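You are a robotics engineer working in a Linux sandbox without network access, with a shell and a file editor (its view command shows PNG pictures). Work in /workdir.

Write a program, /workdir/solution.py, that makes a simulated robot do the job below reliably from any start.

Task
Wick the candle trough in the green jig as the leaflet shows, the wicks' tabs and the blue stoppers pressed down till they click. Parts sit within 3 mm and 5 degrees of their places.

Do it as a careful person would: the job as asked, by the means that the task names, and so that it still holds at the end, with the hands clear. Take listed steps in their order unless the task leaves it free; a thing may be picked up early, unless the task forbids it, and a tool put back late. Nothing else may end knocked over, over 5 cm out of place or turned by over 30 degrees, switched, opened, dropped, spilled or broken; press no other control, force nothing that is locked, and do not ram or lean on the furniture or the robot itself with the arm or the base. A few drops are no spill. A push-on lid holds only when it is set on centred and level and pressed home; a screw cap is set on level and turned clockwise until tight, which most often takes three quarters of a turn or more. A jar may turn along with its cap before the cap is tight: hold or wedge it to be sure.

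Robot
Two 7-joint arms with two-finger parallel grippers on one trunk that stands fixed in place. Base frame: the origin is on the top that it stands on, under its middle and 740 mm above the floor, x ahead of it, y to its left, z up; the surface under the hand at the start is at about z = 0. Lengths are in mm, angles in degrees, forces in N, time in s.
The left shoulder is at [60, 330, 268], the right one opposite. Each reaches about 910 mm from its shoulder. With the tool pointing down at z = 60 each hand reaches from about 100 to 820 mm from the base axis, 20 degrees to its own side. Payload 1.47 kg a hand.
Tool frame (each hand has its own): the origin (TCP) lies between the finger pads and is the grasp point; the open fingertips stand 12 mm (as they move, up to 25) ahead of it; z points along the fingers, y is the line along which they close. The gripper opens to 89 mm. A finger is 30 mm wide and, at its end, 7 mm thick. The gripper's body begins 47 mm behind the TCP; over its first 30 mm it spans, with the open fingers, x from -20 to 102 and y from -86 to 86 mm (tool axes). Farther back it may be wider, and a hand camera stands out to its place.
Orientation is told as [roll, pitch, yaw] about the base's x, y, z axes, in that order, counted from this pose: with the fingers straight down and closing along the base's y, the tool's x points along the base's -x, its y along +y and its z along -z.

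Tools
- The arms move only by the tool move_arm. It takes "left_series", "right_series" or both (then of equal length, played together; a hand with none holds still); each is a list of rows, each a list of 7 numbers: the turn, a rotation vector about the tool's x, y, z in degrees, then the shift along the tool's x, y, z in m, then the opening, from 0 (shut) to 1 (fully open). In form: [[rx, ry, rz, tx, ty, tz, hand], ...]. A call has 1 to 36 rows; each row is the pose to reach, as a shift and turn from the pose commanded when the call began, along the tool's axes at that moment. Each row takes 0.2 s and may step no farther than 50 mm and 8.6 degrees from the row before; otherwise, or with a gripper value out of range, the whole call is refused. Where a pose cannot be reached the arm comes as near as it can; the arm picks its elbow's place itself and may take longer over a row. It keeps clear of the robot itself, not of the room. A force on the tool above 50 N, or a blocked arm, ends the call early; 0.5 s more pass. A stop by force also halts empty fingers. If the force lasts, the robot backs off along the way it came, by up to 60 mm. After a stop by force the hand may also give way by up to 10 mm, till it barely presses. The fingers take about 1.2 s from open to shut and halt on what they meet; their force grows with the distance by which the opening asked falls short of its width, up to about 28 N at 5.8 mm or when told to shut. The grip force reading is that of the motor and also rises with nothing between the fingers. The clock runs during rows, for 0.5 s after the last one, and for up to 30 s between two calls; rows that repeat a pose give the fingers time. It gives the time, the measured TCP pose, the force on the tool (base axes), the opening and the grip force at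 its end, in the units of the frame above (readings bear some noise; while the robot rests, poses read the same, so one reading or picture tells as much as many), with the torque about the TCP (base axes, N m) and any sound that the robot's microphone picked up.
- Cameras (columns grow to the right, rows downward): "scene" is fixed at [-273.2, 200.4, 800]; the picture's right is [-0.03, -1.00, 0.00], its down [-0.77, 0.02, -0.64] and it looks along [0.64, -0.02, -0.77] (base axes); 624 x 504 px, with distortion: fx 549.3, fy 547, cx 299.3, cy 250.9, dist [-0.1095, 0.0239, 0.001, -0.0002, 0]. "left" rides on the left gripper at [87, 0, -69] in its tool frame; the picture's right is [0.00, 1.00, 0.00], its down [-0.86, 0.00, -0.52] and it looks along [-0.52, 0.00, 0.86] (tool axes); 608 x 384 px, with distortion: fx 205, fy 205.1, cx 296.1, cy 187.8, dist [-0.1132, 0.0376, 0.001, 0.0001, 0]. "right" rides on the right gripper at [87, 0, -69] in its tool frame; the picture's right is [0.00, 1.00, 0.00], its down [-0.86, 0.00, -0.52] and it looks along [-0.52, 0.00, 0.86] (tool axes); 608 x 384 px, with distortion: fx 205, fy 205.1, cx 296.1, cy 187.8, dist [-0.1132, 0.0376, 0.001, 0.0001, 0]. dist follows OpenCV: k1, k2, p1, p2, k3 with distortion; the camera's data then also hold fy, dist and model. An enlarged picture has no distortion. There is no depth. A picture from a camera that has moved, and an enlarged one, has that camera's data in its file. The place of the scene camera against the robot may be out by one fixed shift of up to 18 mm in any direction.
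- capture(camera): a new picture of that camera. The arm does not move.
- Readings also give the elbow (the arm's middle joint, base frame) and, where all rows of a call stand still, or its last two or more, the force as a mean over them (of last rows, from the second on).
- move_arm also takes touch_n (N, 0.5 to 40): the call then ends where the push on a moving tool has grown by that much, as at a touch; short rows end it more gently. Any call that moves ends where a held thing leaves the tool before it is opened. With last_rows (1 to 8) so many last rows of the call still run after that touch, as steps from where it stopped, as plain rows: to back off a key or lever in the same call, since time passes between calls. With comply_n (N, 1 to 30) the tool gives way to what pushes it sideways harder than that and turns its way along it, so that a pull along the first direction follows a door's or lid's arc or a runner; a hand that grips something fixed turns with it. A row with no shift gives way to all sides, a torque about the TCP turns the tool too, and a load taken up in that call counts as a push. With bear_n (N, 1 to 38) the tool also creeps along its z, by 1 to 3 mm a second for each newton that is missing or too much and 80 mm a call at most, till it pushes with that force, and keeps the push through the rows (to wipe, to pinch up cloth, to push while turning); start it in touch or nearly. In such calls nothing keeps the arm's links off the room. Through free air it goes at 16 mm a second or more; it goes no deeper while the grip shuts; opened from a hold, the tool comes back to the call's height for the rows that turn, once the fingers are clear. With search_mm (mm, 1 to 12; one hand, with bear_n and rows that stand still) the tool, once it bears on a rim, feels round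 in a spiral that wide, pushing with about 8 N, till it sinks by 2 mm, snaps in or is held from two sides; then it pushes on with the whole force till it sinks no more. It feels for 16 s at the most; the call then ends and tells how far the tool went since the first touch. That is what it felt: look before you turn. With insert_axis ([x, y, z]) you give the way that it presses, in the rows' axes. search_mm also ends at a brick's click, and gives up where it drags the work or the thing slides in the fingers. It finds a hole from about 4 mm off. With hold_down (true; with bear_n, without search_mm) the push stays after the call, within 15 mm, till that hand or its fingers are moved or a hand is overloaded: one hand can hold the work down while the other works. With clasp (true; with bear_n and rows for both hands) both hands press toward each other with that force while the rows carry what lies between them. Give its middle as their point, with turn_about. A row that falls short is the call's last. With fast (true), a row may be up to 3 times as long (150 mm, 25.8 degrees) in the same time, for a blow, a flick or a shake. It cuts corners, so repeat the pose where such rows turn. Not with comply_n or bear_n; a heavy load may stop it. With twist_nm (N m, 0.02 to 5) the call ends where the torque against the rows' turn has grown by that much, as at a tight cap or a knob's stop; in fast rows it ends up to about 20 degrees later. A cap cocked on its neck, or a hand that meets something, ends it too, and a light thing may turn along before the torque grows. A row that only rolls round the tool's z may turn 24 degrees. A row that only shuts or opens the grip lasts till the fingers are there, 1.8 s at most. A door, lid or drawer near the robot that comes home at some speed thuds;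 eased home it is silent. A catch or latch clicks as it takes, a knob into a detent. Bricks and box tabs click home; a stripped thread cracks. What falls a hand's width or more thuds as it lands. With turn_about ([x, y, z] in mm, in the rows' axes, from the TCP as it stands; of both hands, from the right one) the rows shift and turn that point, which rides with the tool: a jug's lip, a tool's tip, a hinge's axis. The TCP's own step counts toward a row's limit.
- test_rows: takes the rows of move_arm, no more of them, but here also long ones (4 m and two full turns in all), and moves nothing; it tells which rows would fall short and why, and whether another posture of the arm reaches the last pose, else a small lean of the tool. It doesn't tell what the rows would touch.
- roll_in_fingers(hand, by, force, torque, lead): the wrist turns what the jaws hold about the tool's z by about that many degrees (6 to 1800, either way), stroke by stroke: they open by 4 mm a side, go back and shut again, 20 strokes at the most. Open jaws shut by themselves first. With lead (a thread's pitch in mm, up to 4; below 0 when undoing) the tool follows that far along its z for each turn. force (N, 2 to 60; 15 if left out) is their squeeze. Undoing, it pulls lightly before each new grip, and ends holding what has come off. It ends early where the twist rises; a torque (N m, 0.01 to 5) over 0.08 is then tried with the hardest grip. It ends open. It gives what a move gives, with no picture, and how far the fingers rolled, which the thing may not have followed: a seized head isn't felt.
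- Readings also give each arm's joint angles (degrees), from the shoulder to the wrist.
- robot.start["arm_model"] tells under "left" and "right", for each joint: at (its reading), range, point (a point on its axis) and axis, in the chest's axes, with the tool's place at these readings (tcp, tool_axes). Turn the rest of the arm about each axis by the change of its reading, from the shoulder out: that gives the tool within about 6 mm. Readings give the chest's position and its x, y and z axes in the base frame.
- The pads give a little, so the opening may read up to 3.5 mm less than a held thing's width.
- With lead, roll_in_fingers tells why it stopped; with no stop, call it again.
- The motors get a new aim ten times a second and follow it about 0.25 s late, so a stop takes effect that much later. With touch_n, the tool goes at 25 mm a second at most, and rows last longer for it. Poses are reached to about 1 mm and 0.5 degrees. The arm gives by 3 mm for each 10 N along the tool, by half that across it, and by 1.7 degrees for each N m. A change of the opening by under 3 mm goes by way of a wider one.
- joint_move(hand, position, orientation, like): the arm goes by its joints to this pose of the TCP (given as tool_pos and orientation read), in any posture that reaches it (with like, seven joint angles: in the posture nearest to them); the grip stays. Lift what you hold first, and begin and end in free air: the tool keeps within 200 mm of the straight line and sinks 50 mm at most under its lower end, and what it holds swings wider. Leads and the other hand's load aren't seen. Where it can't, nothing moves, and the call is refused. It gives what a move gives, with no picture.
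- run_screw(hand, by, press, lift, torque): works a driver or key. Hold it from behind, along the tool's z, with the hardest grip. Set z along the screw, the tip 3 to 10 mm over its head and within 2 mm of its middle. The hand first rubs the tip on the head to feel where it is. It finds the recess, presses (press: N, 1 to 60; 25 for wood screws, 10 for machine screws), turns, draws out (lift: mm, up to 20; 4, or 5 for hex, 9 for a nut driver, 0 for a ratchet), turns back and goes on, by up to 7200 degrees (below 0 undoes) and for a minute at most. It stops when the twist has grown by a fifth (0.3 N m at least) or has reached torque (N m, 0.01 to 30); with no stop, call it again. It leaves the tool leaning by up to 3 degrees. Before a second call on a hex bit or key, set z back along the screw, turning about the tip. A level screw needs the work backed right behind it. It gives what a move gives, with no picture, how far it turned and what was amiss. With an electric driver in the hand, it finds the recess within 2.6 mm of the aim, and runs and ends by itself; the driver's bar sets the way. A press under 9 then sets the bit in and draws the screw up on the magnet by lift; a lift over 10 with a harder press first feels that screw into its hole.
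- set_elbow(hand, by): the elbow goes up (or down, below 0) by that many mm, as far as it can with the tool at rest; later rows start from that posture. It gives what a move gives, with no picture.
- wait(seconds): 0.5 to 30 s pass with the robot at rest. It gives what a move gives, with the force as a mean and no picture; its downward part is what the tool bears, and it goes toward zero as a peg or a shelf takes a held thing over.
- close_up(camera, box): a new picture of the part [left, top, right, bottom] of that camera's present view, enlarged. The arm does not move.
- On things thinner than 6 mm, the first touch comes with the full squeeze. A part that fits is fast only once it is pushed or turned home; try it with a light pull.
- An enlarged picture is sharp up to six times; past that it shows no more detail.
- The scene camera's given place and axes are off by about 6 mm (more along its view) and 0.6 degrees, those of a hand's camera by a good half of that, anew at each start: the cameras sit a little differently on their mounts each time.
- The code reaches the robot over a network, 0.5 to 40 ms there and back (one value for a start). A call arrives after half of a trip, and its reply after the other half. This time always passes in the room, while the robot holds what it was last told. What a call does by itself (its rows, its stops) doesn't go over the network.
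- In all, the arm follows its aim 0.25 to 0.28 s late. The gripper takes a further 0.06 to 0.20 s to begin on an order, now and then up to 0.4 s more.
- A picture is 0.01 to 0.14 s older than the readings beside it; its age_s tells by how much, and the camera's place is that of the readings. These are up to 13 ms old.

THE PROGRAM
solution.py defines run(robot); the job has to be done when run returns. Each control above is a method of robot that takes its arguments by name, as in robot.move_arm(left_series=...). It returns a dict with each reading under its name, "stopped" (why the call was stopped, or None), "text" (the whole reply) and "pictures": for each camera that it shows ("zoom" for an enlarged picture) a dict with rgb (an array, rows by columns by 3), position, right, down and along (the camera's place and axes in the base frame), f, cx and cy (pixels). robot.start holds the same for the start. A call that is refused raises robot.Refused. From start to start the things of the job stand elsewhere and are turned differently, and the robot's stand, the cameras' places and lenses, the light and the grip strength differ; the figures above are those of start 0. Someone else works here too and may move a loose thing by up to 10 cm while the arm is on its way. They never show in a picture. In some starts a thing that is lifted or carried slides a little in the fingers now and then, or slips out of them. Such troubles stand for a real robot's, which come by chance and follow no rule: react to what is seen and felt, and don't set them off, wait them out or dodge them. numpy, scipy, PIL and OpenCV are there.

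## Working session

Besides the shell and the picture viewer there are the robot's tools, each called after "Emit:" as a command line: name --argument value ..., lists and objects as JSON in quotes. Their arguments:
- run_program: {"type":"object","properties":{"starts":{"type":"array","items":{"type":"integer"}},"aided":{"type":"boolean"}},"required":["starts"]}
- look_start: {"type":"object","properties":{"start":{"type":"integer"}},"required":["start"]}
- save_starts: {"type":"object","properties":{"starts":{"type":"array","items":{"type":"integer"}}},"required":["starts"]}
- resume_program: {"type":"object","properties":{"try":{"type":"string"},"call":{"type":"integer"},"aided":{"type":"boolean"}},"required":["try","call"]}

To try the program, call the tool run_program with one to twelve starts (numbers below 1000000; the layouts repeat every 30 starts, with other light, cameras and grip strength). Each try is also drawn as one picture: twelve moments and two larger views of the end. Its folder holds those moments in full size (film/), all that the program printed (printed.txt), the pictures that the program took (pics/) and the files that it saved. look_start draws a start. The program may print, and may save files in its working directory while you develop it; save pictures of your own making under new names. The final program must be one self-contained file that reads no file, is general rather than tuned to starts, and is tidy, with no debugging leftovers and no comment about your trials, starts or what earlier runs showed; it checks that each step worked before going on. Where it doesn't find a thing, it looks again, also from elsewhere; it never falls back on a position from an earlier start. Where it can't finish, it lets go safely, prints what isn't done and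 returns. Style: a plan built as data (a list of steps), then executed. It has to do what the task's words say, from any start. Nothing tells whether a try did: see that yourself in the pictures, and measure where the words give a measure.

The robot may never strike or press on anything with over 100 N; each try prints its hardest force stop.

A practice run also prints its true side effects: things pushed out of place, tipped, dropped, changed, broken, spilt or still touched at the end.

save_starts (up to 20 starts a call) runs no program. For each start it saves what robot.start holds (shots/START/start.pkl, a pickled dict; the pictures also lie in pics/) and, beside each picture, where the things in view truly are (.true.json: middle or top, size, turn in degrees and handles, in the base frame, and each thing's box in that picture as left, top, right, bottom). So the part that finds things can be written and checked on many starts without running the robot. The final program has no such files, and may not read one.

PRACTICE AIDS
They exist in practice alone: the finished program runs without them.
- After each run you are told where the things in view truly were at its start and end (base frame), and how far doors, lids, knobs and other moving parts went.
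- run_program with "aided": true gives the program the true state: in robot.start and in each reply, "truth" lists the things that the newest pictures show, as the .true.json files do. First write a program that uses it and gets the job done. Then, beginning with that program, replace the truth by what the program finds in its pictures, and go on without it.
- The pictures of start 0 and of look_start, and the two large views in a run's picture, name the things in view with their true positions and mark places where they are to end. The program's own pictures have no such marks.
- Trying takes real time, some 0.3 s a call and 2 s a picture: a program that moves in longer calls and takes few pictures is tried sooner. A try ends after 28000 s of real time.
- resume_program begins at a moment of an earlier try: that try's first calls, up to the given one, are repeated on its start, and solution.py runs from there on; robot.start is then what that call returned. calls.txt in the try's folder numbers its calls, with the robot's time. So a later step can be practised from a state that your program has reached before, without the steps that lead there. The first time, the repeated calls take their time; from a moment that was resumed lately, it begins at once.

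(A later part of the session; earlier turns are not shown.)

Emit:
run_program --starts '[226,211,212,214,217,218,222,227,241,247,253,258]' --aided true

```text
start 226: the program ran to its end; ended at 524 s after 377 calls; force stops 0; side effects: none; picture: runs/040_start226/film.png
truly, at the start (base frame, mm): candle trough middle [460.0, 275.0, 23.0], turned -140.0 degrees; centring bar middle [389.0, 429.0, 16.0], turned -140.0 degrees; trough wick middle [136.0, -97.0, 51.0], turned -143.0 degrees; wick stopper middle [-5.0, 112.0, 18.0], turned -136.0 degrees; trough wick middle [100.0, -124.0, 51.0], turned -143.0 degrees; wick stopper middle [-38.0, 82.0, 18.0], turned -136.0 degrees; trough wick middle [64.0, -151.0, 51.0], turned -143.0 degrees; wick stopper middle [-72.0, 52.0, 18.0], turned -136.0 degrees; leaflet middle [469.0, -37.0, 133.0], turned -146.0 degrees; bar rest middle [381.0, 439.0, 6.0], turned -140.0 degrees
truly, at the end (base frame, mm): candle trough middle [256.0, 133.0, 35.0], turned -135.0 degrees; centring bar middle [256.0, 133.0, 62.0], turned -135.0 degrees; trough wick middle [218.0, 94.0, 62.0], turned -135.0 degrees; wick stopper middle [218.0, 94.0, 70.0], turned -91.0 degrees; trough wick middle [256.0, 133.0, 62.0], turned -105.0 degrees; wick stopper middle [256.0, 133.0, 70.0], turned -33.0 degrees; trough wick middle [295.0, 172.0, 62.0], turned -75.0 degrees; wick stopper middle [295.0, 172.0, 70.0], turned -3.0 degrees; leaflet middle [469.0, -37.0, 133.0], turned -146.0 degrees; stopper holder middle [-38.0, 82.0, 7.0], turned -138.0 degrees; wick holder middle [100.0, -124.0, 7.0], turned -144.0 degrees; bar rest middle [381.0, 439.0, 6.0], turned -140.0 degrees
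The trough is wicked.
real time 507

start 211: the program ran to its end; ended at 671 s after 476 calls; force stops 0; side effects: none; picture: runs/040_start211/film.png
truly, at the start (base frame, mm): candle trough middle [169.0, 25.0, 23.0], turned -29.0 degrees; centring bar middle [-12.0, -117.0, 16.0], turned -49.0 degrees; trough wick middle [542.0, -268.0, 51.0], turned -65.0 degrees; wick stopper middle [232.0, -387.0, 18.0], turned -7.0 degrees; trough wick middle [561.0, -309.0, 51.0], turned -65.0 degrees; wick stopper middle [276.0, -394.0, 18.0], turned -7.0 degrees; trough wick middle [580.0, -350.0, 51.0], turned -65.0 degrees; wick stopper middle [321.0, -401.0, 18.0], turned -7.0 degrees; leaflet middle [548.0, 20.0, 133.0], turned -48.0 degrees; stopper holder middle [276.0, -394.0, 7.0], turned -9.0 degrees; wick holder middle [561.0, -309.0, 7.0], turned -65.0 degrees
truly, at the end (base frame, mm): candle trough middle [292.0, -167.0, 35.0], turned -45.0 degrees; centring bar middle [292.0, -168.0, 62.0], turned -45.0 degrees; trough wick middle [253.0, -128.0, 62.0], turned -15.0 degrees; wick stopper middle [253.0, -129.0, 70.0], turned -12.0 degrees; trough wick middle [292.0, -167.0, 62.0], turned -45.0 degrees; wick stopper middle [292.0, -168.0, 70.0], turned 46.0 degrees; trough wick middle [331.0, -207.0, 62.0], turned -45.0 degrees; wick stopper middle [331.0, -207.0, 70.0], turned -28.0 degrees; stopper holder middle [276.0, -395.0, 7.0], turned -9.0 degrees; leaflet middle [548.0, 20.0, 133.0], turned -48.0 degrees; bar rest middle [-22.0, -126.0, 6.0], turned -49.0 degrees; wick holder middle [561.0, -309.0, 7.0], turned -65.0 degrees
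the trough left the fingers; trying again
the fingers did not close on the trough; trying again
the bar left the fingers; trying again
The trough is wicked.
real time 624

start 212: the program ran to its end; ended at 487 s after 343 calls; force stops 0; side effects: none; picture: runs/040_start212/film.png
truly, at the start (base frame, mm): candle trough middle [576.0, 392.0, 23.0], turned -155.0 degrees; centring bar middle [434.0, 446.0, 16.0], turned -136.0 degrees; trough wick middle [268.0, 47.0, 51.0], turned -141.0 degrees; wick stopper middle [134.0, 235.0, 18.0], turned -107.0 degrees; trough wick middle [234.0, 19.0, 51.0], turned -141.0 degrees; wick stopper middle [119.0, 193.0, 18.0], turned -107.0 degrees; trough wick middle [199.0, -10.0, 51.0], turned -141.0 degrees; wick stopper middle [105.0, 150.0, 18.0], turned -107.0 degrees; leaflet middle [554.0, -8.0, 133.0], turned -145.0 degrees; wick holder middle [234.0, 19.0, 7.0], turned -141.0 degrees
truly, at the end (base frame, mm): candle trough middle [327.0, 203.0, 35.0], turned -135.0 degrees; centring bar middle [328.0, 203.0, 62.0], turned -135.0 degrees; trough wick middle [288.0, 165.0, 62.0], turned -135.0 degrees; wick stopper middle [289.0, 164.0, 70.0], turned -135.0 degrees; trough wick middle [327.0, 203.0, 62.0], turned -105.0 degrees; wick stopper middle [328.0, 203.0, 70.0], turned -136.0 degrees; trough wick middle [366.0, 242.0, 62.0], turned -105.0 degrees; wick stopper middle [366.0, 242.0, 70.0], turned -132.0 degrees; wick holder middle [233.0, 20.0, 7.0], turned -141.0 degrees; stopper holder middle [119.0, 192.0, 7.0], turned -109.0 degrees; leaflet middle [554.0, -8.0, 133.0], turned -145.0 degrees; bar rest middle [425.0, 455.0, 6.0], turned -136.0 degrees
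The trough is wicked.
real time 456

start 214: the program ran to its end; ended at 507 s after 371 calls; force stops 0; side effects: none; picture: runs/040_start214/film.png
truly, at the start (base frame, mm): candle trough middle [556.0, 303.0, 23.0], turned -110.0 degrees; centring bar middle [336.0, 450.0, 16.0], turned -121.0 degrees; trough wick middle [246.0, 45.0, 51.0], turned -159.0 degrees; wick stopper middle [123.0, 202.0, 18.0], turned -104.0 degrees; trough wick middle [204.0, 29.0, 51.0], turned -159.0 degrees; wick stopper middle [111.0, 159.0, 18.0], turned -104.0 degrees; trough wick middle [162.0, 13.0, 51.0], turned -159.0 degrees; wick stopper middle [99.0, 116.0, 18.0], turned -104.0 degrees; leaflet middle [520.0, -28.0, 133.0], turned -143.0 degrees; bar rest middle [325.0, 457.0, 6.0], turned -121.0 degrees; wick holder middle [204.0, 29.0, 7.0], turned -159.0 degrees
truly, at the end (base frame, mm): candle trough middle [328.0, 203.0, 35.0], turned -135.0 degrees; centring bar middle [328.0, 203.0, 62.0], turned -135.0 degrees; trough wick middle [289.0, 164.0, 62.0], turned -135.0 degrees; wick stopper middle [289.0, 164.0, 70.0], turned -113.0 degrees; trough wick middle [328.0, 203.0, 62.0], turned -135.0 degrees; wick stopper middle [328.0, 203.0, 70.0], turned -108.0 degrees; trough wick middle [366.0, 242.0, 62.0], turned -105.0 degrees; wick stopper middle [367.0, 241.0, 70.0], turned -30.0 degrees; wick holder middle [204.0, 30.0, 7.0], turned -159.0 degrees; stopper holder middle [111.0, 159.0, 7.0], turned -106.0 degrees; leaflet middle [520.0, -28.0, 133.0], turned -143.0 degrees; bar rest middle [325.0, 457.0, 6.0], turned -121.0 degrees
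The trough is wicked.
real time 489

start 217: the program ran to its end; ended at 603 s after 430 calls; force stops 0; side effects: none; picture: runs/040_start217/film.png
truly, at the start (base frame, mm): candle trough middle [431.0, 208.0, 23.0], turned -134.0 degrees; centring bar middle [256.0, 272.0, 16.0], turned -144.0 degrees; trough wick middle [111.0, -140.0, 51.0], turned -171.0 degrees; wick stopper middle [-65.0, -82.0, 18.0], turned -135.0 degrees; trough wick middle [66.0, -148.0, 51.0], turned -171.0 degrees; wick stopper middle [-99.0, -113.0, 18.0], turned -135.0 degrees; trough wick middle [22.0, -155.0, 51.0], turned -171.0 degrees; wick stopper middle [-132.0, -143.0, 18.0], turned -135.0 degrees; leaflet middle [429.0, -57.0, 133.0], turned -133.0 degrees; bar rest middle [248.0, 282.0, 6.0], turned -144.0 degrees; wick holder middle [66.0, -148.0, 7.0], turned -171.0 degrees
truly, at the end (base frame, mm): candle trough middle [186.0, 62.0, 35.0], turned -135.0 degrees; centring bar middle [186.0, 62.0, 62.0], turned -135.0 degrees; trough wick middle [148.0, 23.0, 62.0], turned -165.0 degrees; wick stopper middle [148.0, 23.0, 70.0], turned -127.0 degrees; trough wick middle [186.0, 62.0, 62.0], turned -135.0 degrees; wick stopper middle [186.0, 62.0, 70.0], turned 171.0 degrees; trough wick middle [225.0, 101.0, 62.0], turned -135.0 degrees; wick stopper middle [225.0, 101.0, 70.0], turned -179.0 degrees; leaflet middle [429.0, -57.0, 133.0], turned -133.0 degrees; wick holder middle [66.0, -147.0, 7.0], turned -171.0 degrees; bar rest middle [248.0, 282.0, 6.0], turned -144.0 degrees; stopper holder middle [-98.0, -113.0, 7.0], turned -137.0 degrees
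The trough is wicked.
real time 587

start 218: the program ran to its end; ended at 568 s after 226 calls; force stops 0; side effects: none; picture: runs/040_start218/film.png
truly, at the start (base frame, mm): candle trough middle [633.0, 340.0, 23.0], turned -111.0 degrees; centring bar middle [475.0, 478.0, 16.0], turned -123.0 degrees; trough wick middle [205.0, -33.0, 51.0], turned -165.0 degrees; wick stopper middle [139.0, 170.0, 18.0], turned -161.0 degrees; trough wick middle [162.0, -45.0, 51.0], turned -165.0 degrees; wick stopper middle [96.0, 157.0, 18.0], turned -161.0 degrees; trough wick middle [118.0, -56.0, 51.0], turned -165.0 degrees; wick stopper middle [53.0, 144.0, 18.0], turned -161.0 degrees; leaflet middle [621.0, 57.0, 133.0], turned -134.0 degrees; wick holder middle [162.0, -45.0, 7.0], turned -165.0 degrees; bar rest middle [464.0, 485.0, 6.0], turned -123.0 degrees
truly, at the end (base frame, mm): candle trough middle [328.0, 203.0, 35.0], turned -135.0 degrees; centring bar middle [475.0, 478.0, 16.0], turned -123.0 degrees; trough wick middle [328.0, 203.0, 62.0], turned -165.0 degrees; wick stopper middle [139.0, 170.0, 18.0], turned -161.0 degrees; trough wick middle [366.0, 243.0, 62.0], turned -164.0 degrees; wick stopper middle [96.0, 157.0, 18.0], turned -161.0 degrees; trough wick middle [69.0, -50.0, 11.0], turned -83.0 degrees; wick stopper middle [53.0, 144.0, 18.0], turned -161.0 degrees; stopper holder middle [96.0, 157.0, 7.0], turned -163.0 degrees; leaflet middle [621.0, 57.0, 133.0], turned -134.0 degrees; wick holder middle [161.0, -45.0, 7.0], turned -166.0 degrees; bar rest middle [464.0, 485.0, 6.0], turned -123.0 degrees
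the wick left the fingers; trying again
no hand can take the wick and seat it; trying again
no hand can take the wick and seat it; trying again
no hand can take the wick and seat it; trying again
no hand can take the wick and seat it; trying again
no hand can take the wick and seat it; trying again
no hand can take the wick and seat it; trying again
no hand can take the wick and seat it; trying again
no hand can take the wick and seat it; trying again
no hand can take the wick and seat it; trying again
no hand can take the wick and seat it; trying again
no hand can take the wick and seat it; trying again
no hand can take the wick and seat it; trying again
no hand can take the wick and seat it; trying again
no hand can take the wick and seat it; trying again
Stopped, as the wick could not be put in. Not done: wick, bar, stopper, stopper, stopper
real time 779

start 222: the program ran to its end; ended at 528 s after 389 calls; force stops 0; side effects: none; picture: runs/040_start222/film.png
truly, at the start (base frame, mm): candle trough middle [539.0, 353.0, 23.0], turned -132.0 degrees; centring bar middle [456.0, 510.0, 16.0], turned -143.0 degrees; trough wick middle [255.0, -95.0, 51.0], turned -164.0 degrees; wick stopper middle [68.0, 162.0, 18.0], turned -164.0 degrees; trough wick middle [212.0, -107.0, 51.0], turned -164.0 degrees; wick stopper middle [25.0, 151.0, 18.0], turned -164.0 degrees; trough wick middle [168.0, -120.0, 51.0], turned -164.0 degrees; wick stopper middle [-19.0, 140.0, 18.0], turned -164.0 degrees; leaflet middle [564.0, 102.0, 133.0], turned -128.0 degrees; wick holder middle [212.0, -107.0, 7.0], turned -164.0 degrees; bar rest middle [449.0, 520.0, 6.0], turned -143.0 degrees
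truly, at the end (base frame, mm): candle trough middle [328.0, 203.0, 35.0], turned -135.0 degrees; centring bar middle [328.0, 203.0, 62.0], turned -135.0 degrees; trough wick middle [289.0, 164.0, 62.0], turned -135.0 degrees; wick stopper middle [289.0, 164.0, 70.0], turned 152.0 degrees; trough wick middle [328.0, 203.0, 62.0], turned -135.0 degrees; wick stopper middle [328.0, 203.0, 70.0], turned -90.0 degrees; trough wick middle [366.0, 242.0, 62.0], turned -105.0 degrees; wick stopper middle [366.0, 242.0, 70.0], turned -95.0 degrees; leaflet middle [564.0, 102.0, 133.0], turned -128.0 degrees; stopper holder middle [25.0, 151.0, 7.0], turned -166.0 degrees; wick holder middle [211.0, -106.0, 7.0], turned -165.0 degrees; bar rest middle [449.0, 520.0, 6.0], turned -143.0 degrees
The trough is wicked.
real time 499

start 227: the program ran to its end; ended at 568 s after 404 calls; force stops 0; side effects: none; picture: runs/040_start227/film.png
truly, at the start (base frame, mm): candle trough middle [339.0, 321.0, 23.0], turned -79.0 degrees; centring bar middle [185.0, 419.0, 16.0], turned -93.0 degrees; trough wick middle [214.0, -141.0, 51.0], turned -55.0 degrees; wick stopper middle [37.0, -110.0, 18.0], turned -72.0 degrees; trough wick middle [240.0, -178.0, 51.0], turned -55.0 degrees; wick stopper middle [49.0, -153.0, 18.0], turned -72.0 degrees; trough wick middle [266.0, -214.0, 51.0], turned -55.0 degrees; wick stopper middle [62.0, -197.0, 18.0], turned -72.0 degrees; leaflet middle [516.0, 49.0, 133.0], turned -86.0 degrees; wick holder middle [240.0, -178.0, 7.0], turned -55.0 degrees
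truly, at the end (base frame, mm): candle trough middle [187.0, 75.0, 35.0], turned -90.0 degrees; centring bar middle [188.0, 75.0, 62.0], turned 90.0 degrees; trough wick middle [187.0, 20.0, 62.0], turned -60.0 degrees; wick stopper middle [188.0, 20.0, 70.0], turned -14.0 degrees; trough wick middle [187.0, 75.0, 62.0], turned -60.0 degrees; wick stopper middle [188.0, 75.0, 70.0], turned 1.0 degrees; trough wick middle [187.0, 130.0, 62.0], turned -30.0 degrees; wick stopper middle [188.0, 130.0, 70.0], turned -130.0 degrees; leaflet middle [516.0, 49.0, 133.0], turned -86.0 degrees; wick holder middle [239.0, -176.0, 7.0], turned -55.0 degrees; stopper holder middle [49.0, -152.0, 7.0], turned -74.0 degrees; bar rest middle [172.0, 420.0, 6.0], turned -93.0 degrees
the stopper left the fingers; trying again
The trough is wicked.
real time 552

start 241: the program ran to its end; ended at 589 s after 415 calls; force stops 0; side effects: none; picture: runs/040_start241/film.png
truly, at the start (base frame, mm): candle trough middle [169.0, 25.0, 23.0], turned -29.0 degrees; centring bar middle [-12.0, -117.0, 16.0], turned -49.0 degrees; trough wick middle [542.0, -268.0, 51.0], turned -65.0 degrees; wick stopper middle [232.0, -387.0, 18.0], turned -7.0 degrees; trough wick middle [561.0, -309.0, 51.0], turned -65.0 degrees; wick stopper middle [276.0, -394.0, 18.0], turned -7.0 degrees; trough wick middle [580.0, -350.0, 51.0], turned -65.0 degrees; wick stopper middle [321.0, -401.0, 18.0], turned -7.0 degrees; leaflet middle [548.0, 20.0, 133.0], turned -48.0 degrees; stopper holder middle [276.0, -394.0, 7.0], turned -9.0 degrees; wick holder middle [561.0, -309.0, 7.0], turned -65.0 degrees
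truly, at the end (base frame, mm): candle trough middle [291.0, -167.0, 35.0], turned -45.0 degrees; centring bar middle [291.0, -167.0, 62.0], turned -45.0 degrees; trough wick middle [252.0, -129.0, 62.0], turned -15.0 degrees; wick stopper middle [252.0, -129.0, 70.0], turned -8.0 degrees; trough wick middle [291.0, -167.0, 62.0], turned -45.0 degrees; wick stopper middle [291.0, -167.0, 70.0], turned 41.0 degrees; trough wick middle [330.0, -206.0, 62.0], turned -45.0 degrees; wick stopper middle [330.0, -206.0, 70.0], turned -15.0 degrees; leaflet middle [548.0, 20.0, 133.0], turned -48.0 degrees; stopper holder middle [276.0, -394.0, 7.0], turned -9.0 degrees; bar rest middle [-22.0, -126.0, 6.0], turned -49.0 degrees; wick holder middle [560.0, -309.0, 7.0], turned -65.0 degrees
The trough is wicked.
real time 540

start 247: the program ran to its end; ended at 573 s after 403 calls; force stops 0; side effects: none; picture: runs/040_start247/film.png
truly, at the start (base frame, mm): candle trough middle [431.0, 208.0, 23.0], turned -134.0 degrees; centring bar middle [256.0, 272.0, 16.0], turned -144.0 degrees; trough wick middle [111.0, -140.0, 51.0], turned -171.0 degrees; wick stopper middle [-65.0, -82.0, 18.0], turned -135.0 degrees; trough wick middle [66.0, -148.0, 51.0], turned -171.0 degrees; wick stopper middle [-99.0, -113.0, 18.0], turned -135.0 degrees; trough wick middle [22.0, -155.0, 51.0], turned -171.0 degrees; wick stopper middle [-132.0, -143.0, 18.0], turned -135.0 degrees; leaflet middle [429.0, -57.0, 133.0], turned -133.0 degrees; bar rest middle [248.0, 282.0, 6.0], turned -144.0 degrees
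truly, at the end (base frame, mm): candle trough middle [186.0, 61.0, 35.0], turned -135.0 degrees; centring bar middle [186.0, 61.0, 62.0], turned -135.0 degrees; trough wick middle [147.0, 22.0, 62.0], turned -177.0 degrees; wick stopper middle [147.0, 22.0, 70.0], turned -107.0 degrees; trough wick middle [186.0, 61.0, 62.0], turned -135.0 degrees; wick stopper middle [186.0, 61.0, 70.0], turned 153.0 degrees; trough wick middle [224.0, 100.0, 62.0], turned -135.0 degrees; wick stopper middle [225.0, 100.0, 70.0], turned 163.0 degrees; leaflet middle [429.0, -57.0, 133.0], turned -133.0 degrees; wick holder middle [66.0, -147.0, 7.0], turned -171.0 degrees; bar rest middle [248.0, 282.0, 6.0], turned -144.0 degrees; stopper holder middle [-98.0, -113.0, 7.0], turned -137.0 degrees
Not seen in place: wick
real time 574

start 253: the program ran to its end; ended at 539 s after 373 calls; force stops 0; side effects: none; picture: runs/040_start253/film.png
truly, at the start (base frame, mm): candle trough middle [111.0, 80.0, 23.0], turned -61.0 degrees; trough wick middle [517.0, -329.0, 51.0], turned -53.0 degrees; wick stopper middle [414.0, -383.0, 18.0], turned -53.0 degrees; trough wick middle [544.0, -365.0, 51.0], turned -53.0 degrees; wick stopper middle [440.0, -420.0, 18.0], turned -53.0 degrees; trough wick middle [571.0, -401.0, 51.0], turned -53.0 degrees; wick stopper middle [466.0, -457.0, 18.0], turned -53.0 degrees; stopper holder middle [440.0, -420.0, 7.0], turned -55.0 degrees; leaflet middle [489.0, -36.0, 133.0], turned -32.0 degrees; wick holder middle [544.0, -365.0, 7.0], turned -53.0 degrees
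truly, at the end (base frame, mm): candle trough middle [292.0, -168.0, 35.0], turned 135.0 degrees; centring bar middle [292.0, -167.0, 62.0], turned -45.0 degrees; trough wick middle [253.0, -129.0, 62.0], turned -15.0 degrees; wick stopper middle [253.0, -129.0, 70.0], turned -18.0 degrees; trough wick middle [292.0, -168.0, 62.0], turned -15.0 degrees; wick stopper middle [292.0, -167.0, 70.0], turned -45.0 degrees; trough wick middle [331.0, -207.0, 62.0], turned -38.0 degrees; wick stopper middle [331.0, -206.0, 70.0], turned -19.0 degrees; leaflet middle [489.0, -36.0, 133.0], turned -32.0 degrees; stopper holder middle [440.0, -420.0, 7.0], turned -55.0 degrees; bar rest middle [2.0, -149.0, 6.0], turned -41.0 degrees; wick holder middle [544.0, -365.0, 7.0], turned -53.0 degrees
the wick left the fingers; trying again
The trough is wicked.
real time 520

start 258: the program ran to its end; ended at 503 s after 363 calls; force stops 0; side effects: none; picture: runs/040_start258/film.png
truly, at the start (base frame, mm): candle trough middle [256.0, 507.0, 23.0], turned -77.0 degrees; centring bar middle [83.0, 509.0, 16.0], turned -63.0 degrees; trough wick middle [214.0, -97.0, 51.0], turned -84.0 degrees; wick stopper middle [114.0, 38.0, 18.0], turned -88.0 degrees; trough wick middle [219.0, -141.0, 51.0], turned -84.0 degrees; wick stopper middle [114.0, -7.0, 18.0], turned -88.0 degrees; trough wick middle [223.0, -186.0, 51.0], turned -84.0 degrees; wick stopper middle [113.0, -52.0, 18.0], turned -88.0 degrees; leaflet middle [466.0, 100.0, 133.0], turned -73.0 degrees; wick holder middle [219.0, -141.0, 7.0], turned -84.0 degrees; stopper holder middle [114.0, -7.0, 7.0], turned -91.0 degrees
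truly, at the end (base frame, mm): candle trough middle [188.0, 175.0, 35.0], turned 89.0 degrees; centring bar middle [188.0, 175.0, 62.0], turned 90.0 degrees; trough wick middle [187.0, 120.0, 62.0], turned -90.0 degrees; wick stopper middle [188.0, 120.0, 70.0], turned -89.0 degrees; trough wick middle [188.0, 175.0, 62.0], turned -61.0 degrees; wick stopper middle [188.0, 175.0, 70.0], turned -109.0 degrees; trough wick middle [188.0, 230.0, 62.0], turned 179.0 degrees; wick stopper middle [188.0, 230.0, 70.0], turned -101.0 degrees; stopper holder middle [113.0, -7.0, 7.0], turned -91.0 degrees; leaflet middle [466.0, 100.0, 133.0], turned -73.0 degrees; wick holder middle [218.0, -141.0, 7.0], turned -84.0 degrees; bar rest middle [71.0, 503.0, 6.0], turned -63.0 degrees
The trough is wicked.
real time 503
```

```bash
cd /workdir && wc -l parts/*.py && cat parts/p5_chain.py parts/p7_cell.py
```

```text
   93 parts/p1_geometry.py
   99 parts/p2_views.py
   90 parts/p3_search.py
  178 parts/p4_fit.py
  211 parts/p5_chain.py
  173 parts/p6_hand.py
  223 parts/p7_cell.py
  193 parts/p8_take.py
  145 parts/p9_recover.py
  281 parts/pa_seat.py
 1686 total


# ---------------------------------------------------------------- kinematics and free space

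Space = namedtuple("Space", "large small")  # solids to keep well away from, and solids that the fingers work among


def solid(place, half, radius=0.0):
    """An obstacle: a box with these half sizes, padded by radius."""
    return inv(place).astype("f4"), np.array(half, "f4"), radius


def distance(solids, points):
    """How far points are from the nearest solid."""
    least = np.full(points.shape[:-1], 1e3, "f4")
    for to_local, half, radius in solids:
        x, y, z = (abs(points @ to_local[i, :3] + to_local[i, 3]) - half[i] for i in range(3))
        outside = np.sqrt(np.maximum(x, 0) ** 2 + np.maximum(y, 0) ** 2 + np.maximum(z, 0) ** 2)
        least = np.minimum(least, outside + np.minimum(np.maximum(np.maximum(x, y), z), 0) - radius)
    return least


BENCH = solid(flat(z=-500), (3000, 3000, 500))

# The robot's fixed parts: the mast with its foot, plate and head, and the feet of the arms.
STAND = [solid(flat(z=0), (0, 0, 10), 50), solid(flat(z=60), (0, 0, 10), 40), solid(flat(-11, 0, 105), (86, 24, 8), 3),
         solid(pose((-92, 0, 490), (0, -13.7, 0)), (0, 0, 390), 21), solid(flat(-170, 0, 930), (60, 100, 60), 40),
         solid(flat(60, 330), (0, 0, 150), 58), solid(flat(60, -330), (0, 0, 150), 58)]

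# Balls that fill the links of an upright arm: link, ahead of its foot, towards the mast, height, radius.
LINK_BALLS = np.array([
    (1, 0, 0, 210, 52), (1, 0, 0, 268, 54), (1, 0, 60, 268, 56),
    (2, 0, 72, 285, 54), (2, 0, 72, 345, 54), (2, 0, 35, 385, 54), (2, 0, 0, 400, 52), (2, 0, 0, 450, 50),
    (3, 12, 25, 500, 50), (3, 12, -25, 500, 50), (3, 52, 55, 561, 50), (3, 52, 0, 561, 48), (3, 52, -55, 561, 50),
    (4, 20, 45, 620, 48), (4, 20, -45, 620, 48), (4, -15, 20, 670, 48), (4, -15, -20, 670, 48), (4, -25, 0, 730, 46),
    (5, -25, 0, 780, 44), (5, -25, 35, 840, 40), (5, -25, -35, 840, 40), (5, -25, 40, 900, 42), (5, -25, -40, 900, 42),
    (6, -65, 0, 903, 44), (6, -101, 0, 903, 44), (6, -101, 0, 945, 43), (6, -101, 0, 985, 42)], float)


def fingertip(opening):
    """How far the fingertips stand ahead of the tool point."""
    return np.sqrt(55 ** 2 - (opening / 2 - 8.7) ** 2) - 30


def finger_parts(opening):
    """The convex parts of the gripper that its own camera sees, in the tool frame."""
    tip, gap = fingertip(opening), opening / 2
    parts = [box((-28, 28), (-52, 52), (-47, -75))]
    for side in (-1, 1):
        parts += [box((-15.5, 15.5), (side * gap, side * (gap + 7.5)), (tip + 0.5, tip - 40)),
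                  box((-15.5, 15.5), (side * (gap + 5), side * (gap + 15)), (tip - 10, tip - 45)),
                  box((-19, 19), (side * (gap + 4), side * (60 + 0.6 * gap)), (tip - 33, -75))]
    return parts


def hand_balls(opening):
    """Balls (x, y, z, radius in the tool frame) that fill the gripper and its camera."""
    tip, gap = fingertip(opening), opening / 2
    balls = [(0, 0, -72, 29), (0, 0, -100, 33), (-40, 0, -88, 22), (-40, 0, -108, 22),
             (94, 0, -84, 22), (52, 0, -114, 11), (70, 0, -102, 11)]
    for side in (-1, 1):
        balls += [(0, side * 25, -72, 29), (0, side * 22, -100, 33), (0, side * 14, -128, 39), (0, side * 16, -162, 39),
                  (0, side * (gap + 16), tip - 45, 16), (0, side * (44 + 0.6 * gap), tip - 72, 17)]
        balls += [(x, side * (gap + 6), tip - back, 7) for x in (-8, 8) for back in (7, 22)]
    return np.array(balls, float)


class Chain:
    """One arm's kinematics and rough shape."""

    def __init__(self, start, side):
        model, chest = start["arm_model"][side], np.array(start["chest position"], float)
        self.home, self.limits = np.array(model["at"], float), np.array(model["range"], float)
        self.points = np.array(model["point"], float) + chest
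        self.axes = np.array(model["axis"], float) / norm(model["axis"], axis=1, keepdims=True)
        self.cross = np.cross(np.eye(3), self.axes[:, None])
        self.tool = pose(np.array(model["tcp"]) + chest)
        self.tool[:3, :3] = Rotation.from_matrix(np.array(model["tool_axes"]).T).as_matrix()
        self.foot = self.points[0] * (1, 1, 0)
        self.link = LINK_BALLS[:, 0].astype(int)
        upright = LINK_BALLS[:, 1:4] * (1, -np.sign(self.foot[1]), 1) + self.foot
        back = inv(self.links(np.zeros((1, 7)))[0, self.link])
        self.centres = np.einsum("kij,kj->ki", back[:, :3, :3], upright) + back[:, :3, 3]
        self.random = np.random.default_rng(0)

    def links(self, joints):
        """How each link has moved from its home posture; joints is (n, 7)."""
        angle = np.radians(joints - self.home)[..., None, None]
        step = np.tile(np.eye(4), (len(joints), 7, 1, 1))
        step[..., :3, :3] += np.sin(angle) * self.cross + (1 - np.cos(angle)) * (self.cross @ self.cross)
        step[..., :3, 3] = self.points - np.einsum("nkij,kj->nki", step[..., :3, :3], self.points)
        links = [np.tile(np.eye(4), (len(joints), 1, 1))]
        for joint in range(7):
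            links.append(links[-1] @ step[:, joint])
        return np.stack(links, 1)

    def forward(self, joints):
        return self.links(np.atleast_2d(joints))[:, 7] @ self.tool

    def solve(self, goals, joints, rounds=20):
        """Joint angles near the given ones for tool poses, and whether they reach them."""
        joints = np.array(joints, float)
        for _ in range(rounds):
            links = self.links(joints)
            tool = links[:, 7] @ self.tool
            axes = np.einsum("nkij,kj->nki", links[:, :7, :3, :3], self.axes)
            points = np.einsum("nkij,kj->nki", links[:, :7, :3, :3], self.points) + links[:, :7, :3, 3]
            turn = goals[..., :3, :3] @ tool[:, :3, :3].transpose(0, 2, 1)
            spin = (turn - turn.transpose(0, 2, 1))[:, (2, 0, 1), (1, 2, 0)] / 2
            angle = np.arctan2(norm(spin, axis=1), (np.trace(turn, axis1=1, axis2=2) - 1) / 2)
            error = np.hstack([(goals[..., :3, 3] - tool[:, :3, 3]) / 300,
                               spin * (angle / (norm(spin, axis=1) + 1e-12))[:, None]])
            slopes = np.concatenate([np.cross(axes, tool[:, None, :3, 3] - points) / 300, axes], 2)
            normal = slopes.transpose(0, 2, 1) @ slopes + 1e-3 * np.eye(6)
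            change = np.degrees(slopes @ np.linalg.solve(normal, error[..., None]))[..., 0]
            joints += change / np.maximum(1, abs(change).max(1, keepdims=True) / 35)
        return joints, norm(error, axis=1) < 2e-3

    def slack(self, joints):
        return np.minimum(joints - self.limits[:, 0], self.limits[:, 1] - joints)

    def balls(self, joints, hand):
        """The centres and radii of the balls of the links, then of the hand."""
        links = self.links(np.atleast_2d(joints))
        own, tool = links[:, self.link], links[:, 7] @ self.tool
        arm = np.einsum("nkij,kj->nki", own[..., :3, :3], self.centres) + own[..., :3, 3]
        tip = hand[:, :3] @ tool[:, :3, :3].transpose(0, 2, 1) + tool[:, None, :3, 3]
        return np.hstack([arm, tip]).astype("f4"), np.r_[LINK_BALLS[:, 4], hand[:, 3]].astype("f4")

    def room(self, joints, hand, space):
        """How near the arm comes to large things and to itself (n), and each of its balls to small things (n, k)."""
        centres, radii = self.balls(joints, hand)
        link = np.r_[self.link, np.full(len(hand), 7)]
        large = distance(space.large, centres) - radii
        large[:, link == 1] = 1e3
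        large[:, link > 2] = np.minimum(large, distance(STAND, centres) - radii)[:, link > 2]
        a, b = np.nonzero((link[:, None] >= link + 3) & (link[:, None] >= 5))
        own = norm(centres[:, a] - centres[:, b], axis=2) - radii[a] - radii[b]
        return np.minimum(large.min(1), own.min(1)), distance(space.small, centres[:, link > 3]) - radii[link > 3]

    def clearance(self, joints, hand, space):
        large, small = self.room(joints, hand, space)
        return np.minimum(large, small.min(1))

    def postures(self, tracks, hand, space, now):
        """For tracks (n, k) of tool poses, the cost and the joint angles (n, k, 7) of the best posture for each."""
        swings = np.array([-75, -35, 0, 35, 75])
        goals = np.repeat(tracks, len(swings), 0)
        wrist = goals[:, 0, :3, 3] - 246 * goals[:, 0, :3, 2] - self.foot
        bearing = np.degrees(np.arctan2(wrist[:, 1], wrist[:, 0])) * self.axes[0, 2]
        swing = np.tile(swings, len(tracks))
        joints = np.tile([0.0, -15, 0, 115, 0, 80, 0], (len(goals), 1))
        joints[:, 0], joints[:, 2] = bearing + swing, -swing
        joints, good = self.solve(goals[:, 0], joints, 25)
        path = [(joints + 180) % 360 - 180]
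        for k in range(1, tracks.shape[1]):
            joints, reached = self.solve(goals[:, k], path[-1], 6)
            path.append(joints)
            good &= reached
        path = np.stack(path, 1)
        slack = self.slack(path).min(1)
        good &= slack.min(1) > 4
        cost = np.where(good, 0.0, np.inf)
        if good.any():
            large, small = self.room(path[good].reshape(-1, 7), hand, space)
            large, small = large.reshape(good.sum(), -1).min(1), small.reshape(good.sum(), path.shape[1], -1).min(1)
            cost[good] = np.where((large > 4) & (small.min(1) > -2), 0.04 * np.maximum(0, 40 - large) ** 2, np.inf)
            cost[good] += 0.2 * np.maximum(0, 10 - small).sum(1)
        cost += (np.maximum(0, 20 - slack).sum(1) + np.maximum(0, 20 - abs(path[:, :, 5])).max(1)
                 + abs(path[:, 0, [2, 4]]) @ (0.06, 0.04))
        if now is not None:
            cost += 0.04 * abs(path[:, 0] - now).sum(1)
        cost = cost.reshape(len(tracks), -1)
        return cost.min(1), path.reshape(cost.shape + path.shape[1:])[np.arange(len(cost)), cost.argmin(1)]

    def passes(self, start, goal, hand, space, need, most_tilt):
        """Whether the joints can go straight from start to goal with that clearance and tilt of the hand."""
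        line = np.linspace(start, goal, 2 + int(abs(goal - start)[:6].max() / 2 + abs(goal - start)[6] / 8))
        return tilt_of(self.forward(line)).max() <= most_tilt and self.clearance(line, hand, space).min() >= need

    def route(self, start, goal, hand, space, most_tilt):
        """Postures from start to goal between which the joints can go straight."""
        ends = np.array([start, goal])
        need = min(15, self.clearance(ends, hand, space).min() - 2)
        lifted = [self.solve(raised(self.forward(ends), by), ends, 10)[0] for by in (30, 70, 130, 220)]
        share = self.random.random((600, 1))
        spread = self.random.normal(size=(600, 7)) * self.random.choice([8, 20, 40], (600, 1))
        between = np.vstack([*lifted, start + share * (goal - start) + spread])
        between = between[(self.slack(between).min(1) > 4) & (tilt_of(self.forward(between)) < most_tilt - 15)]
        nodes = np.vstack([ends, between[self.clearance(between, hand, space) > need + 5][:200]])
        places = self.forward(nodes)[:, :3, 3]
        weights = norm(nodes[:, None] - nodes, axis=2) + 0.4 * norm(places[:, None] - places, axis=2) + 10
        checked = set()
        for _ in range(900):
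            lengths, before = dijkstra(weights, indices=1, return_predecessors=True)
            if np.isinf(lengths[0]):
                break
            path = [0]
            while path[-1] != 1:
                path.append(before[path[-1]])
            for a, b in zip(path, path[1:]):
                if (a, b) not in checked and not self.passes(nodes[a], nodes[b], hand, space, need, most_tilt):
                    weights[a, b] = weights[b, a] = np.inf
                    if min(a, b) > 1:  # so that the search moves on to other postures
                        weights[[a, b]] += 50
                        weights[:, [a, b]] += 50
                    break
                checked.add((a, b))
            else:
                return nodes[path]
        raise Trouble("no free way for the arm")


# ---------------------------------------------------------------- the things and where they are

# width: between the fingers; opening: to take it; release: to let it go; floor: height of the fingertips over its foot;
# turns: in how many steps it may be turned; spots: x, y at which it may be taken when it stands; pinches: where on its
# axis it may be taken when it has fallen over; balls: x, y, z, radius that fill it.
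Kind = namedtuple("Kind", "width height opening release floor turns spots pinches balls")
KINDS = {
    "trough": Kind(56, 46, 84, 70, 14, 2, [(0, 0)], (), [(x, 0, 23, 34) for x in (-66, -33, 0, 33, 66)]),
    "wick": Kind(2.5, WICK_LENGTH, 24, 16, 66, 12, [(0, 0)], (35, 50, 65, 80),
                 [(0, 0, 4, 10), (0, 0, 30, 4), (0, 0, 55, 4)]),
    "bar": Kind(22, 8, 46, 30, -4, 2, [(x, 0) for x in (0, -35, 35, -70, 70)], (),
                [(x, 0, 4, 12) for x in np.linspace(-105, 105, 13)]),
    "stopper": Kind(15, 13, 27, 24, 2, 12, [(0, 0)], (5,), [(0, 0, 4, 10)]),
}
BY_ONE_WALL = KINDS["trough"]._replace(width=4, opening=22, release=16, floor=20, spots=[(0, -26), (0, 26)])


class Thing:
    """state is "loose", "fallen", "held", "lost" or "seated"; home is where it was last taken from."""

    def __init__(self, name, place, holder=None):
        self.name, self.place, self.home, self.holder = name, place, place, holder
        self.kind, self.shape, self.long = KINDS.get(name), SHAPES[name], name in ("trough", "bar")
        self.state, self.mishaps = "loose", 0
        self.in_hand = self.play = self.step = None

    def bodies(self):
        return bodies(self.name, self.place)

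    def solids(self):
        parts = TROUGH_SHELL if self.name == "trough" else self.shape[0][1] + self.shape[0][2]
        return [solid(self.place @ pose((part.min(0) + part.max(0)) / 2), np.ptp(part, axis=0) / 2) for part in parts]

    def surroundings(self, margin):
        """The corners of a box round it."""
        points = np.vstack(self.shape[0][1] + self.shape[0][2])
        return moved(self.place, box(*zip(points.min(0) - (margin, margin, 0), points.max(0) + (margin, margin, 0))))


class Cell:
    """The robot's hands and what is known of the bench."""

    def __init__(self, robot):
        self.robot, self.things, self.walls, self.sounds, self.knocks = robot, [], [], [], 0
        self.hands = [Hand(self, side) for side in ("left", "right")]
        self.active, self.bench, self.half, self.bare = self.hands[0], None, None, None

    def all(self, name, *states):
        return [thing for thing in self.things if thing.name == name and (not states or thing.state in states)]

    def one(self, name):
        return self.all(name)[0]

    def other(self, hand):
        return self.hands[hand is self.hands[0]]

    def shift(self, thing, place):
        """Notes a thing's new place; what stands in it goes along."""
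        place = max((place, place @ flat(yaw=180)), key=lambda each: each[:3, 0] @ thing.place[:3, 0])
        for each in self.things:
            if each.holder is thing:
                each.place = place @ inv(thing.place) @ each.place
        thing.place = place

    def space(self, hand, alone=False):
        """The obstacles for a hand; if alone, the other arm is taken to have stepped aside as far as it can."""
        face, other = self.one("leaflet").place @ pose((0, -96, 0), (61, 0, 0)), self.other(hand)
        large = [*self.walls, solid(face @ flat(0, 152, -85), (215, 152, 85), 10)]
        if alone:
            large.append(solid(pose(other.chain.foot), (0, 0, 400), 75))
        else:
            centres, radii = other.chain.balls(other.joints, hand_balls(other.width))
            large += [solid(pose(centre), (0, 0, 0), radius + 12) for centre, radius in zip(centres[0], radii)
                      if radius > 15]
        return Space(large, self.solids())

    def solids(self, but=None):
        """The bench, then the low things that rest on it."""
        things = [thing for thing in self.things if thing.state not in ("held", "lost") and thing.name != "leaflet"]
        return [BENCH] + [part for thing in things if thing is not but for part in thing.solids()]

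    def hiding(self, *names):
        """The parts of those things that may hide another."""
        return [part for name in names for thing in self.all(name, "loose", "seated") for part in thing.bodies()]

    def sweep(self, shift, turn):
        """Shifts and turns both hands about their wrists; returns a picture from each."""
        wrist = flat(z=-246)
        steps = [wrist @ pose(k * np.array(shift), k * np.array(turn)) @ inv(wrist) for k in np.arange(1, 13) / 12]
        rows = [row(step, FULL_OPENING) for step in steps]
        self.hands[0].call(self.robot.move_arm, left_series=rows, right_series=rows)
        views = [hand.look() for hand in self.hands]
        for hand in self.hands:
            hand.aim = hand.tool
        return views

    def survey(self):
        """Raises both hands, tips their cameras towards the robot, rolls them if need be, and finds all roughly."""
        views = self.sweep((0, 0, -60), (0, 0, 0))
        for turn in ((0, 45, 0), (0, 0, 45), (0, 0, -90)):
            views += self.sweep((0, 0, 0), turn)
            for hand in self.hands:
                hand.eye.tune([view for view in views if view.eye is hand.eye])
            if self.map_bench(Survey(views)):
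                break
        else:
            raise Hopeless("the bench and the leaflet on it can't be made out")
        survey = Survey(views, self.hiding("leaflet"))
        self.bare = (survey.votes("wood", 0) > 0.6 * survey.votes(None, 0) + 0.1) & self.bench_top(0)
        for name in ("jig", "trough", "bar"):
            place = survey.find(PATTERNS[name], self.bench_top(20))[0][1]
            self.things.append(Thing(name, raised(place, 12 if name == "bar" else 0)))
        places = [place for _, place in survey.find(PATTERNS["holder"], self.bench_top(20), 2)]
        blue = survey.votes("blue", 22)
        places.sort(key=lambda place: blue[within(place, (65, 20))].sum())
        for name, height, place in zip(("wick", "stopper"), (6, 14), places):
            holder = Thing(name + " holder", place)
            self.things += [holder] + [Thing(name, place @ flat(x, 0, height), holder) for x in SLOTS]

    def map_bench(self, survey):
        """Finds the bench top, the leaflet and the walls at the bench's sides; false if the leaflet isn't seen."""
        self.bench, self.half = survey.bench()
        place = survey.find(PATTERNS["leaflet"], self.bench_top(70), turns=360)[0][1]
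        place, match = fit(SHAPES["leaflet"], place, survey.views, (10, 10, 0, 0, 0, 3), 14)
        if match < 0.22:
            return False
        self.things.append(Thing("leaflet", place))
        wall, seen = survey.votes("wall", 0), survey.votes(None, 0)
        for turn, (ahead, across) in zip((0, 90, 180, 270), (self.half, self.half[::-1]) * 2):
            edge = self.bench @ flat(yaw=turn) @ flat(ahead)
            strip = within(edge @ flat(110), (80, across))
            if wall[strip].sum() >= 0.55 * seen[strip].sum():
                self.walls.append(solid(edge @ flat(500), (500, 3000, 3000)))
        return True

    def bench_top(self, margin):
        return within(self.bench, self.half - margin)

    def open_spots(self, near):
        """A few places on bare wood: well away from walls and things, ahead of the robot and not far from a point."""
        space = self.space(self.active, True)
        free = cv2.distanceTransform(self.bare.astype("u1"), cv2.DIST_L2, 3)[::5, ::5] * CELL
        points = np.dstack([GRID[::5, ::5], np.zeros(free.shape)])
        free = np.minimum(free, distance(space.small[1:], points))
        score = 4 * np.minimum(free, 70) + np.minimum(distance(space.large + STAND, points + 100 * UP), 200)
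        score += np.minimum(points[..., 0], 220) - 0.3 * norm(points - near, axis=2)
        score[free < 25] = -np.inf
        spots = []
        while len(spots) < 4 and np.isfinite(score.max()):
            spots.append(points[np.unravel_index(score.argmax(), score.shape)])
            score[norm(points - spots[-1], axis=2) < 120] = -np.inf
        return spots

    def use(self, hand, postures=()):
        """Makes a hand the working one: the other arm steps aside for the bench and for these postures."""
        self.active = hand
        self.park(self.other(hand), postures)
        if not hand.eye.calibrated and self.one("jig").state != "lost":
            self.calibrate(hand)

    def park(self, hand, postures):
        """Draws an arm up and away from the work and from where the other arm is going, unless it is well away."""
        chain, balls = hand.chain, hand.balls()
        choices = chain.random.uniform((-165, -60, -20, 35, 0, 40, 0), (165, 20, 20, 140, 0, 110, 0), (800, 7))
        choices = np.vstack([hand.joints, choices + hand.joints * np.eye(7)[6]])
        centres, radii = chain.balls(choices, balls)
        centres, radii = centres[:, radii > 20], radii[radii > 20]

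        def crowding(points, sizes, wanted):
            gaps = (cdist(centres.reshape(-1, 3), points) - sizes).min(1).reshape(len(choices), -1) - radii
            return (np.maximum(0, 1 - gaps / wanted) ** 2).sum(1)

        work = [thing.place[:3, 3] + z * UP for thing in self.things for z in (150, 300, 450)
                if thing.name == "jig" or thing.kind and thing.state != "seated"]
        cost = 20 * crowding(work, 0, 300)
        if len(postures):
            theirs, sizes = self.other(hand).chain.balls(np.array(postures), balls)
            cost += 150 * crowding(theirs[:, sizes > 20].reshape(-1, 3), np.tile(sizes[sizes > 20], len(theirs)), 130)
        free = chain.clearance(choices, balls, self.space(hand))
        cost += 3 * np.maximum(0, 50 - free) + 0.15 * norm((centres - chain.foot)[..., :2], axis=2).max(1)
        cost += 0.1 * abs(choices - hand.joints).sum(1) + 0.05 * centres[..., 2].max(1)
        cost[1:] += np.where(free[1:] > 15, 25, np.inf)
        for index in np.argsort(cost)[:8]:
            try:
                return hand.travel(choices[index]) if index else None
            except Trouble:
                continue

    def in_sight(self, hand, tools, point):
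        """Whether the hand's camera, at these tool poses, would see a point past the mast and the leaflet."""
        cameras = (np.array(tools) @ hand.mount)[:, None, :3, 3]
        rays = point + np.linspace(0.15, 1, 20)[:, None] * (cameras - point)
        return distance(STAND + self.space(hand, True).large, rays).min(1) > 6

    def visit(self, hand, point, away, yaws, tilts):
        """Brings the camera to where it sees a point from that far away, clear of the fingers; false if it can't."""
        seen = hand.mount[:3, 3] + away * np.array([-0.26, 0, 0.966])
        tools = [flat(*point, yaw) @ pose(turn=(0, tilt, 0)) @ FINGERS_DOWN @ pose(-seen)
                 for yaw in yaws for tilt in tilts]
        tracks = [[tool] for tool, free in zip(tools, self.in_sight(hand, tools, point)) if free]
        try:
            return bool(tracks) and hand.reach(tracks) >= 0
        except Trouble:
            return False

    def calibrate(self, hand):
        """Views the jig from all round, which tells both where it is and how the camera sits."""
        jig, views = self.one("jig"), []
        hand.grip(FULL_OPENING)
        for count, yaw in enumerate(yaw_of(hand.aim @ FINGERS_DOWN) + np.arange(0, 360, 60)):
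            away, tilts = (280, (15, 25)) if count % 2 else (205, (0, -10))
            point, near = jig.place[:3, 3] + 20 * UP, yaw + np.array([0, -20, 20])
            if self.visit(hand, point, away, near, tilts) or self.visit(hand, point, away + 60, near, (0, 20, 40)):
                views.append(hand.look(jig.surroundings(10)))
        hiding = self.hiding("trough", "bar", "leaflet")
        place, match = fit(jig.shape, jig.place, views, reach=16, hiding=hiding, calibrate=True) if views else (0, 0)
        if len(views) < 3 or match < 0.5:
            hand.eye.fix = np.eye(4)
            jig.state = "loose" if self.other(hand).eye.calibrated else "lost"
            raise Trouble(f"the {hand.side} camera can't make out the jig")
        jig.place, hand.eye.calibrated = place, True
```

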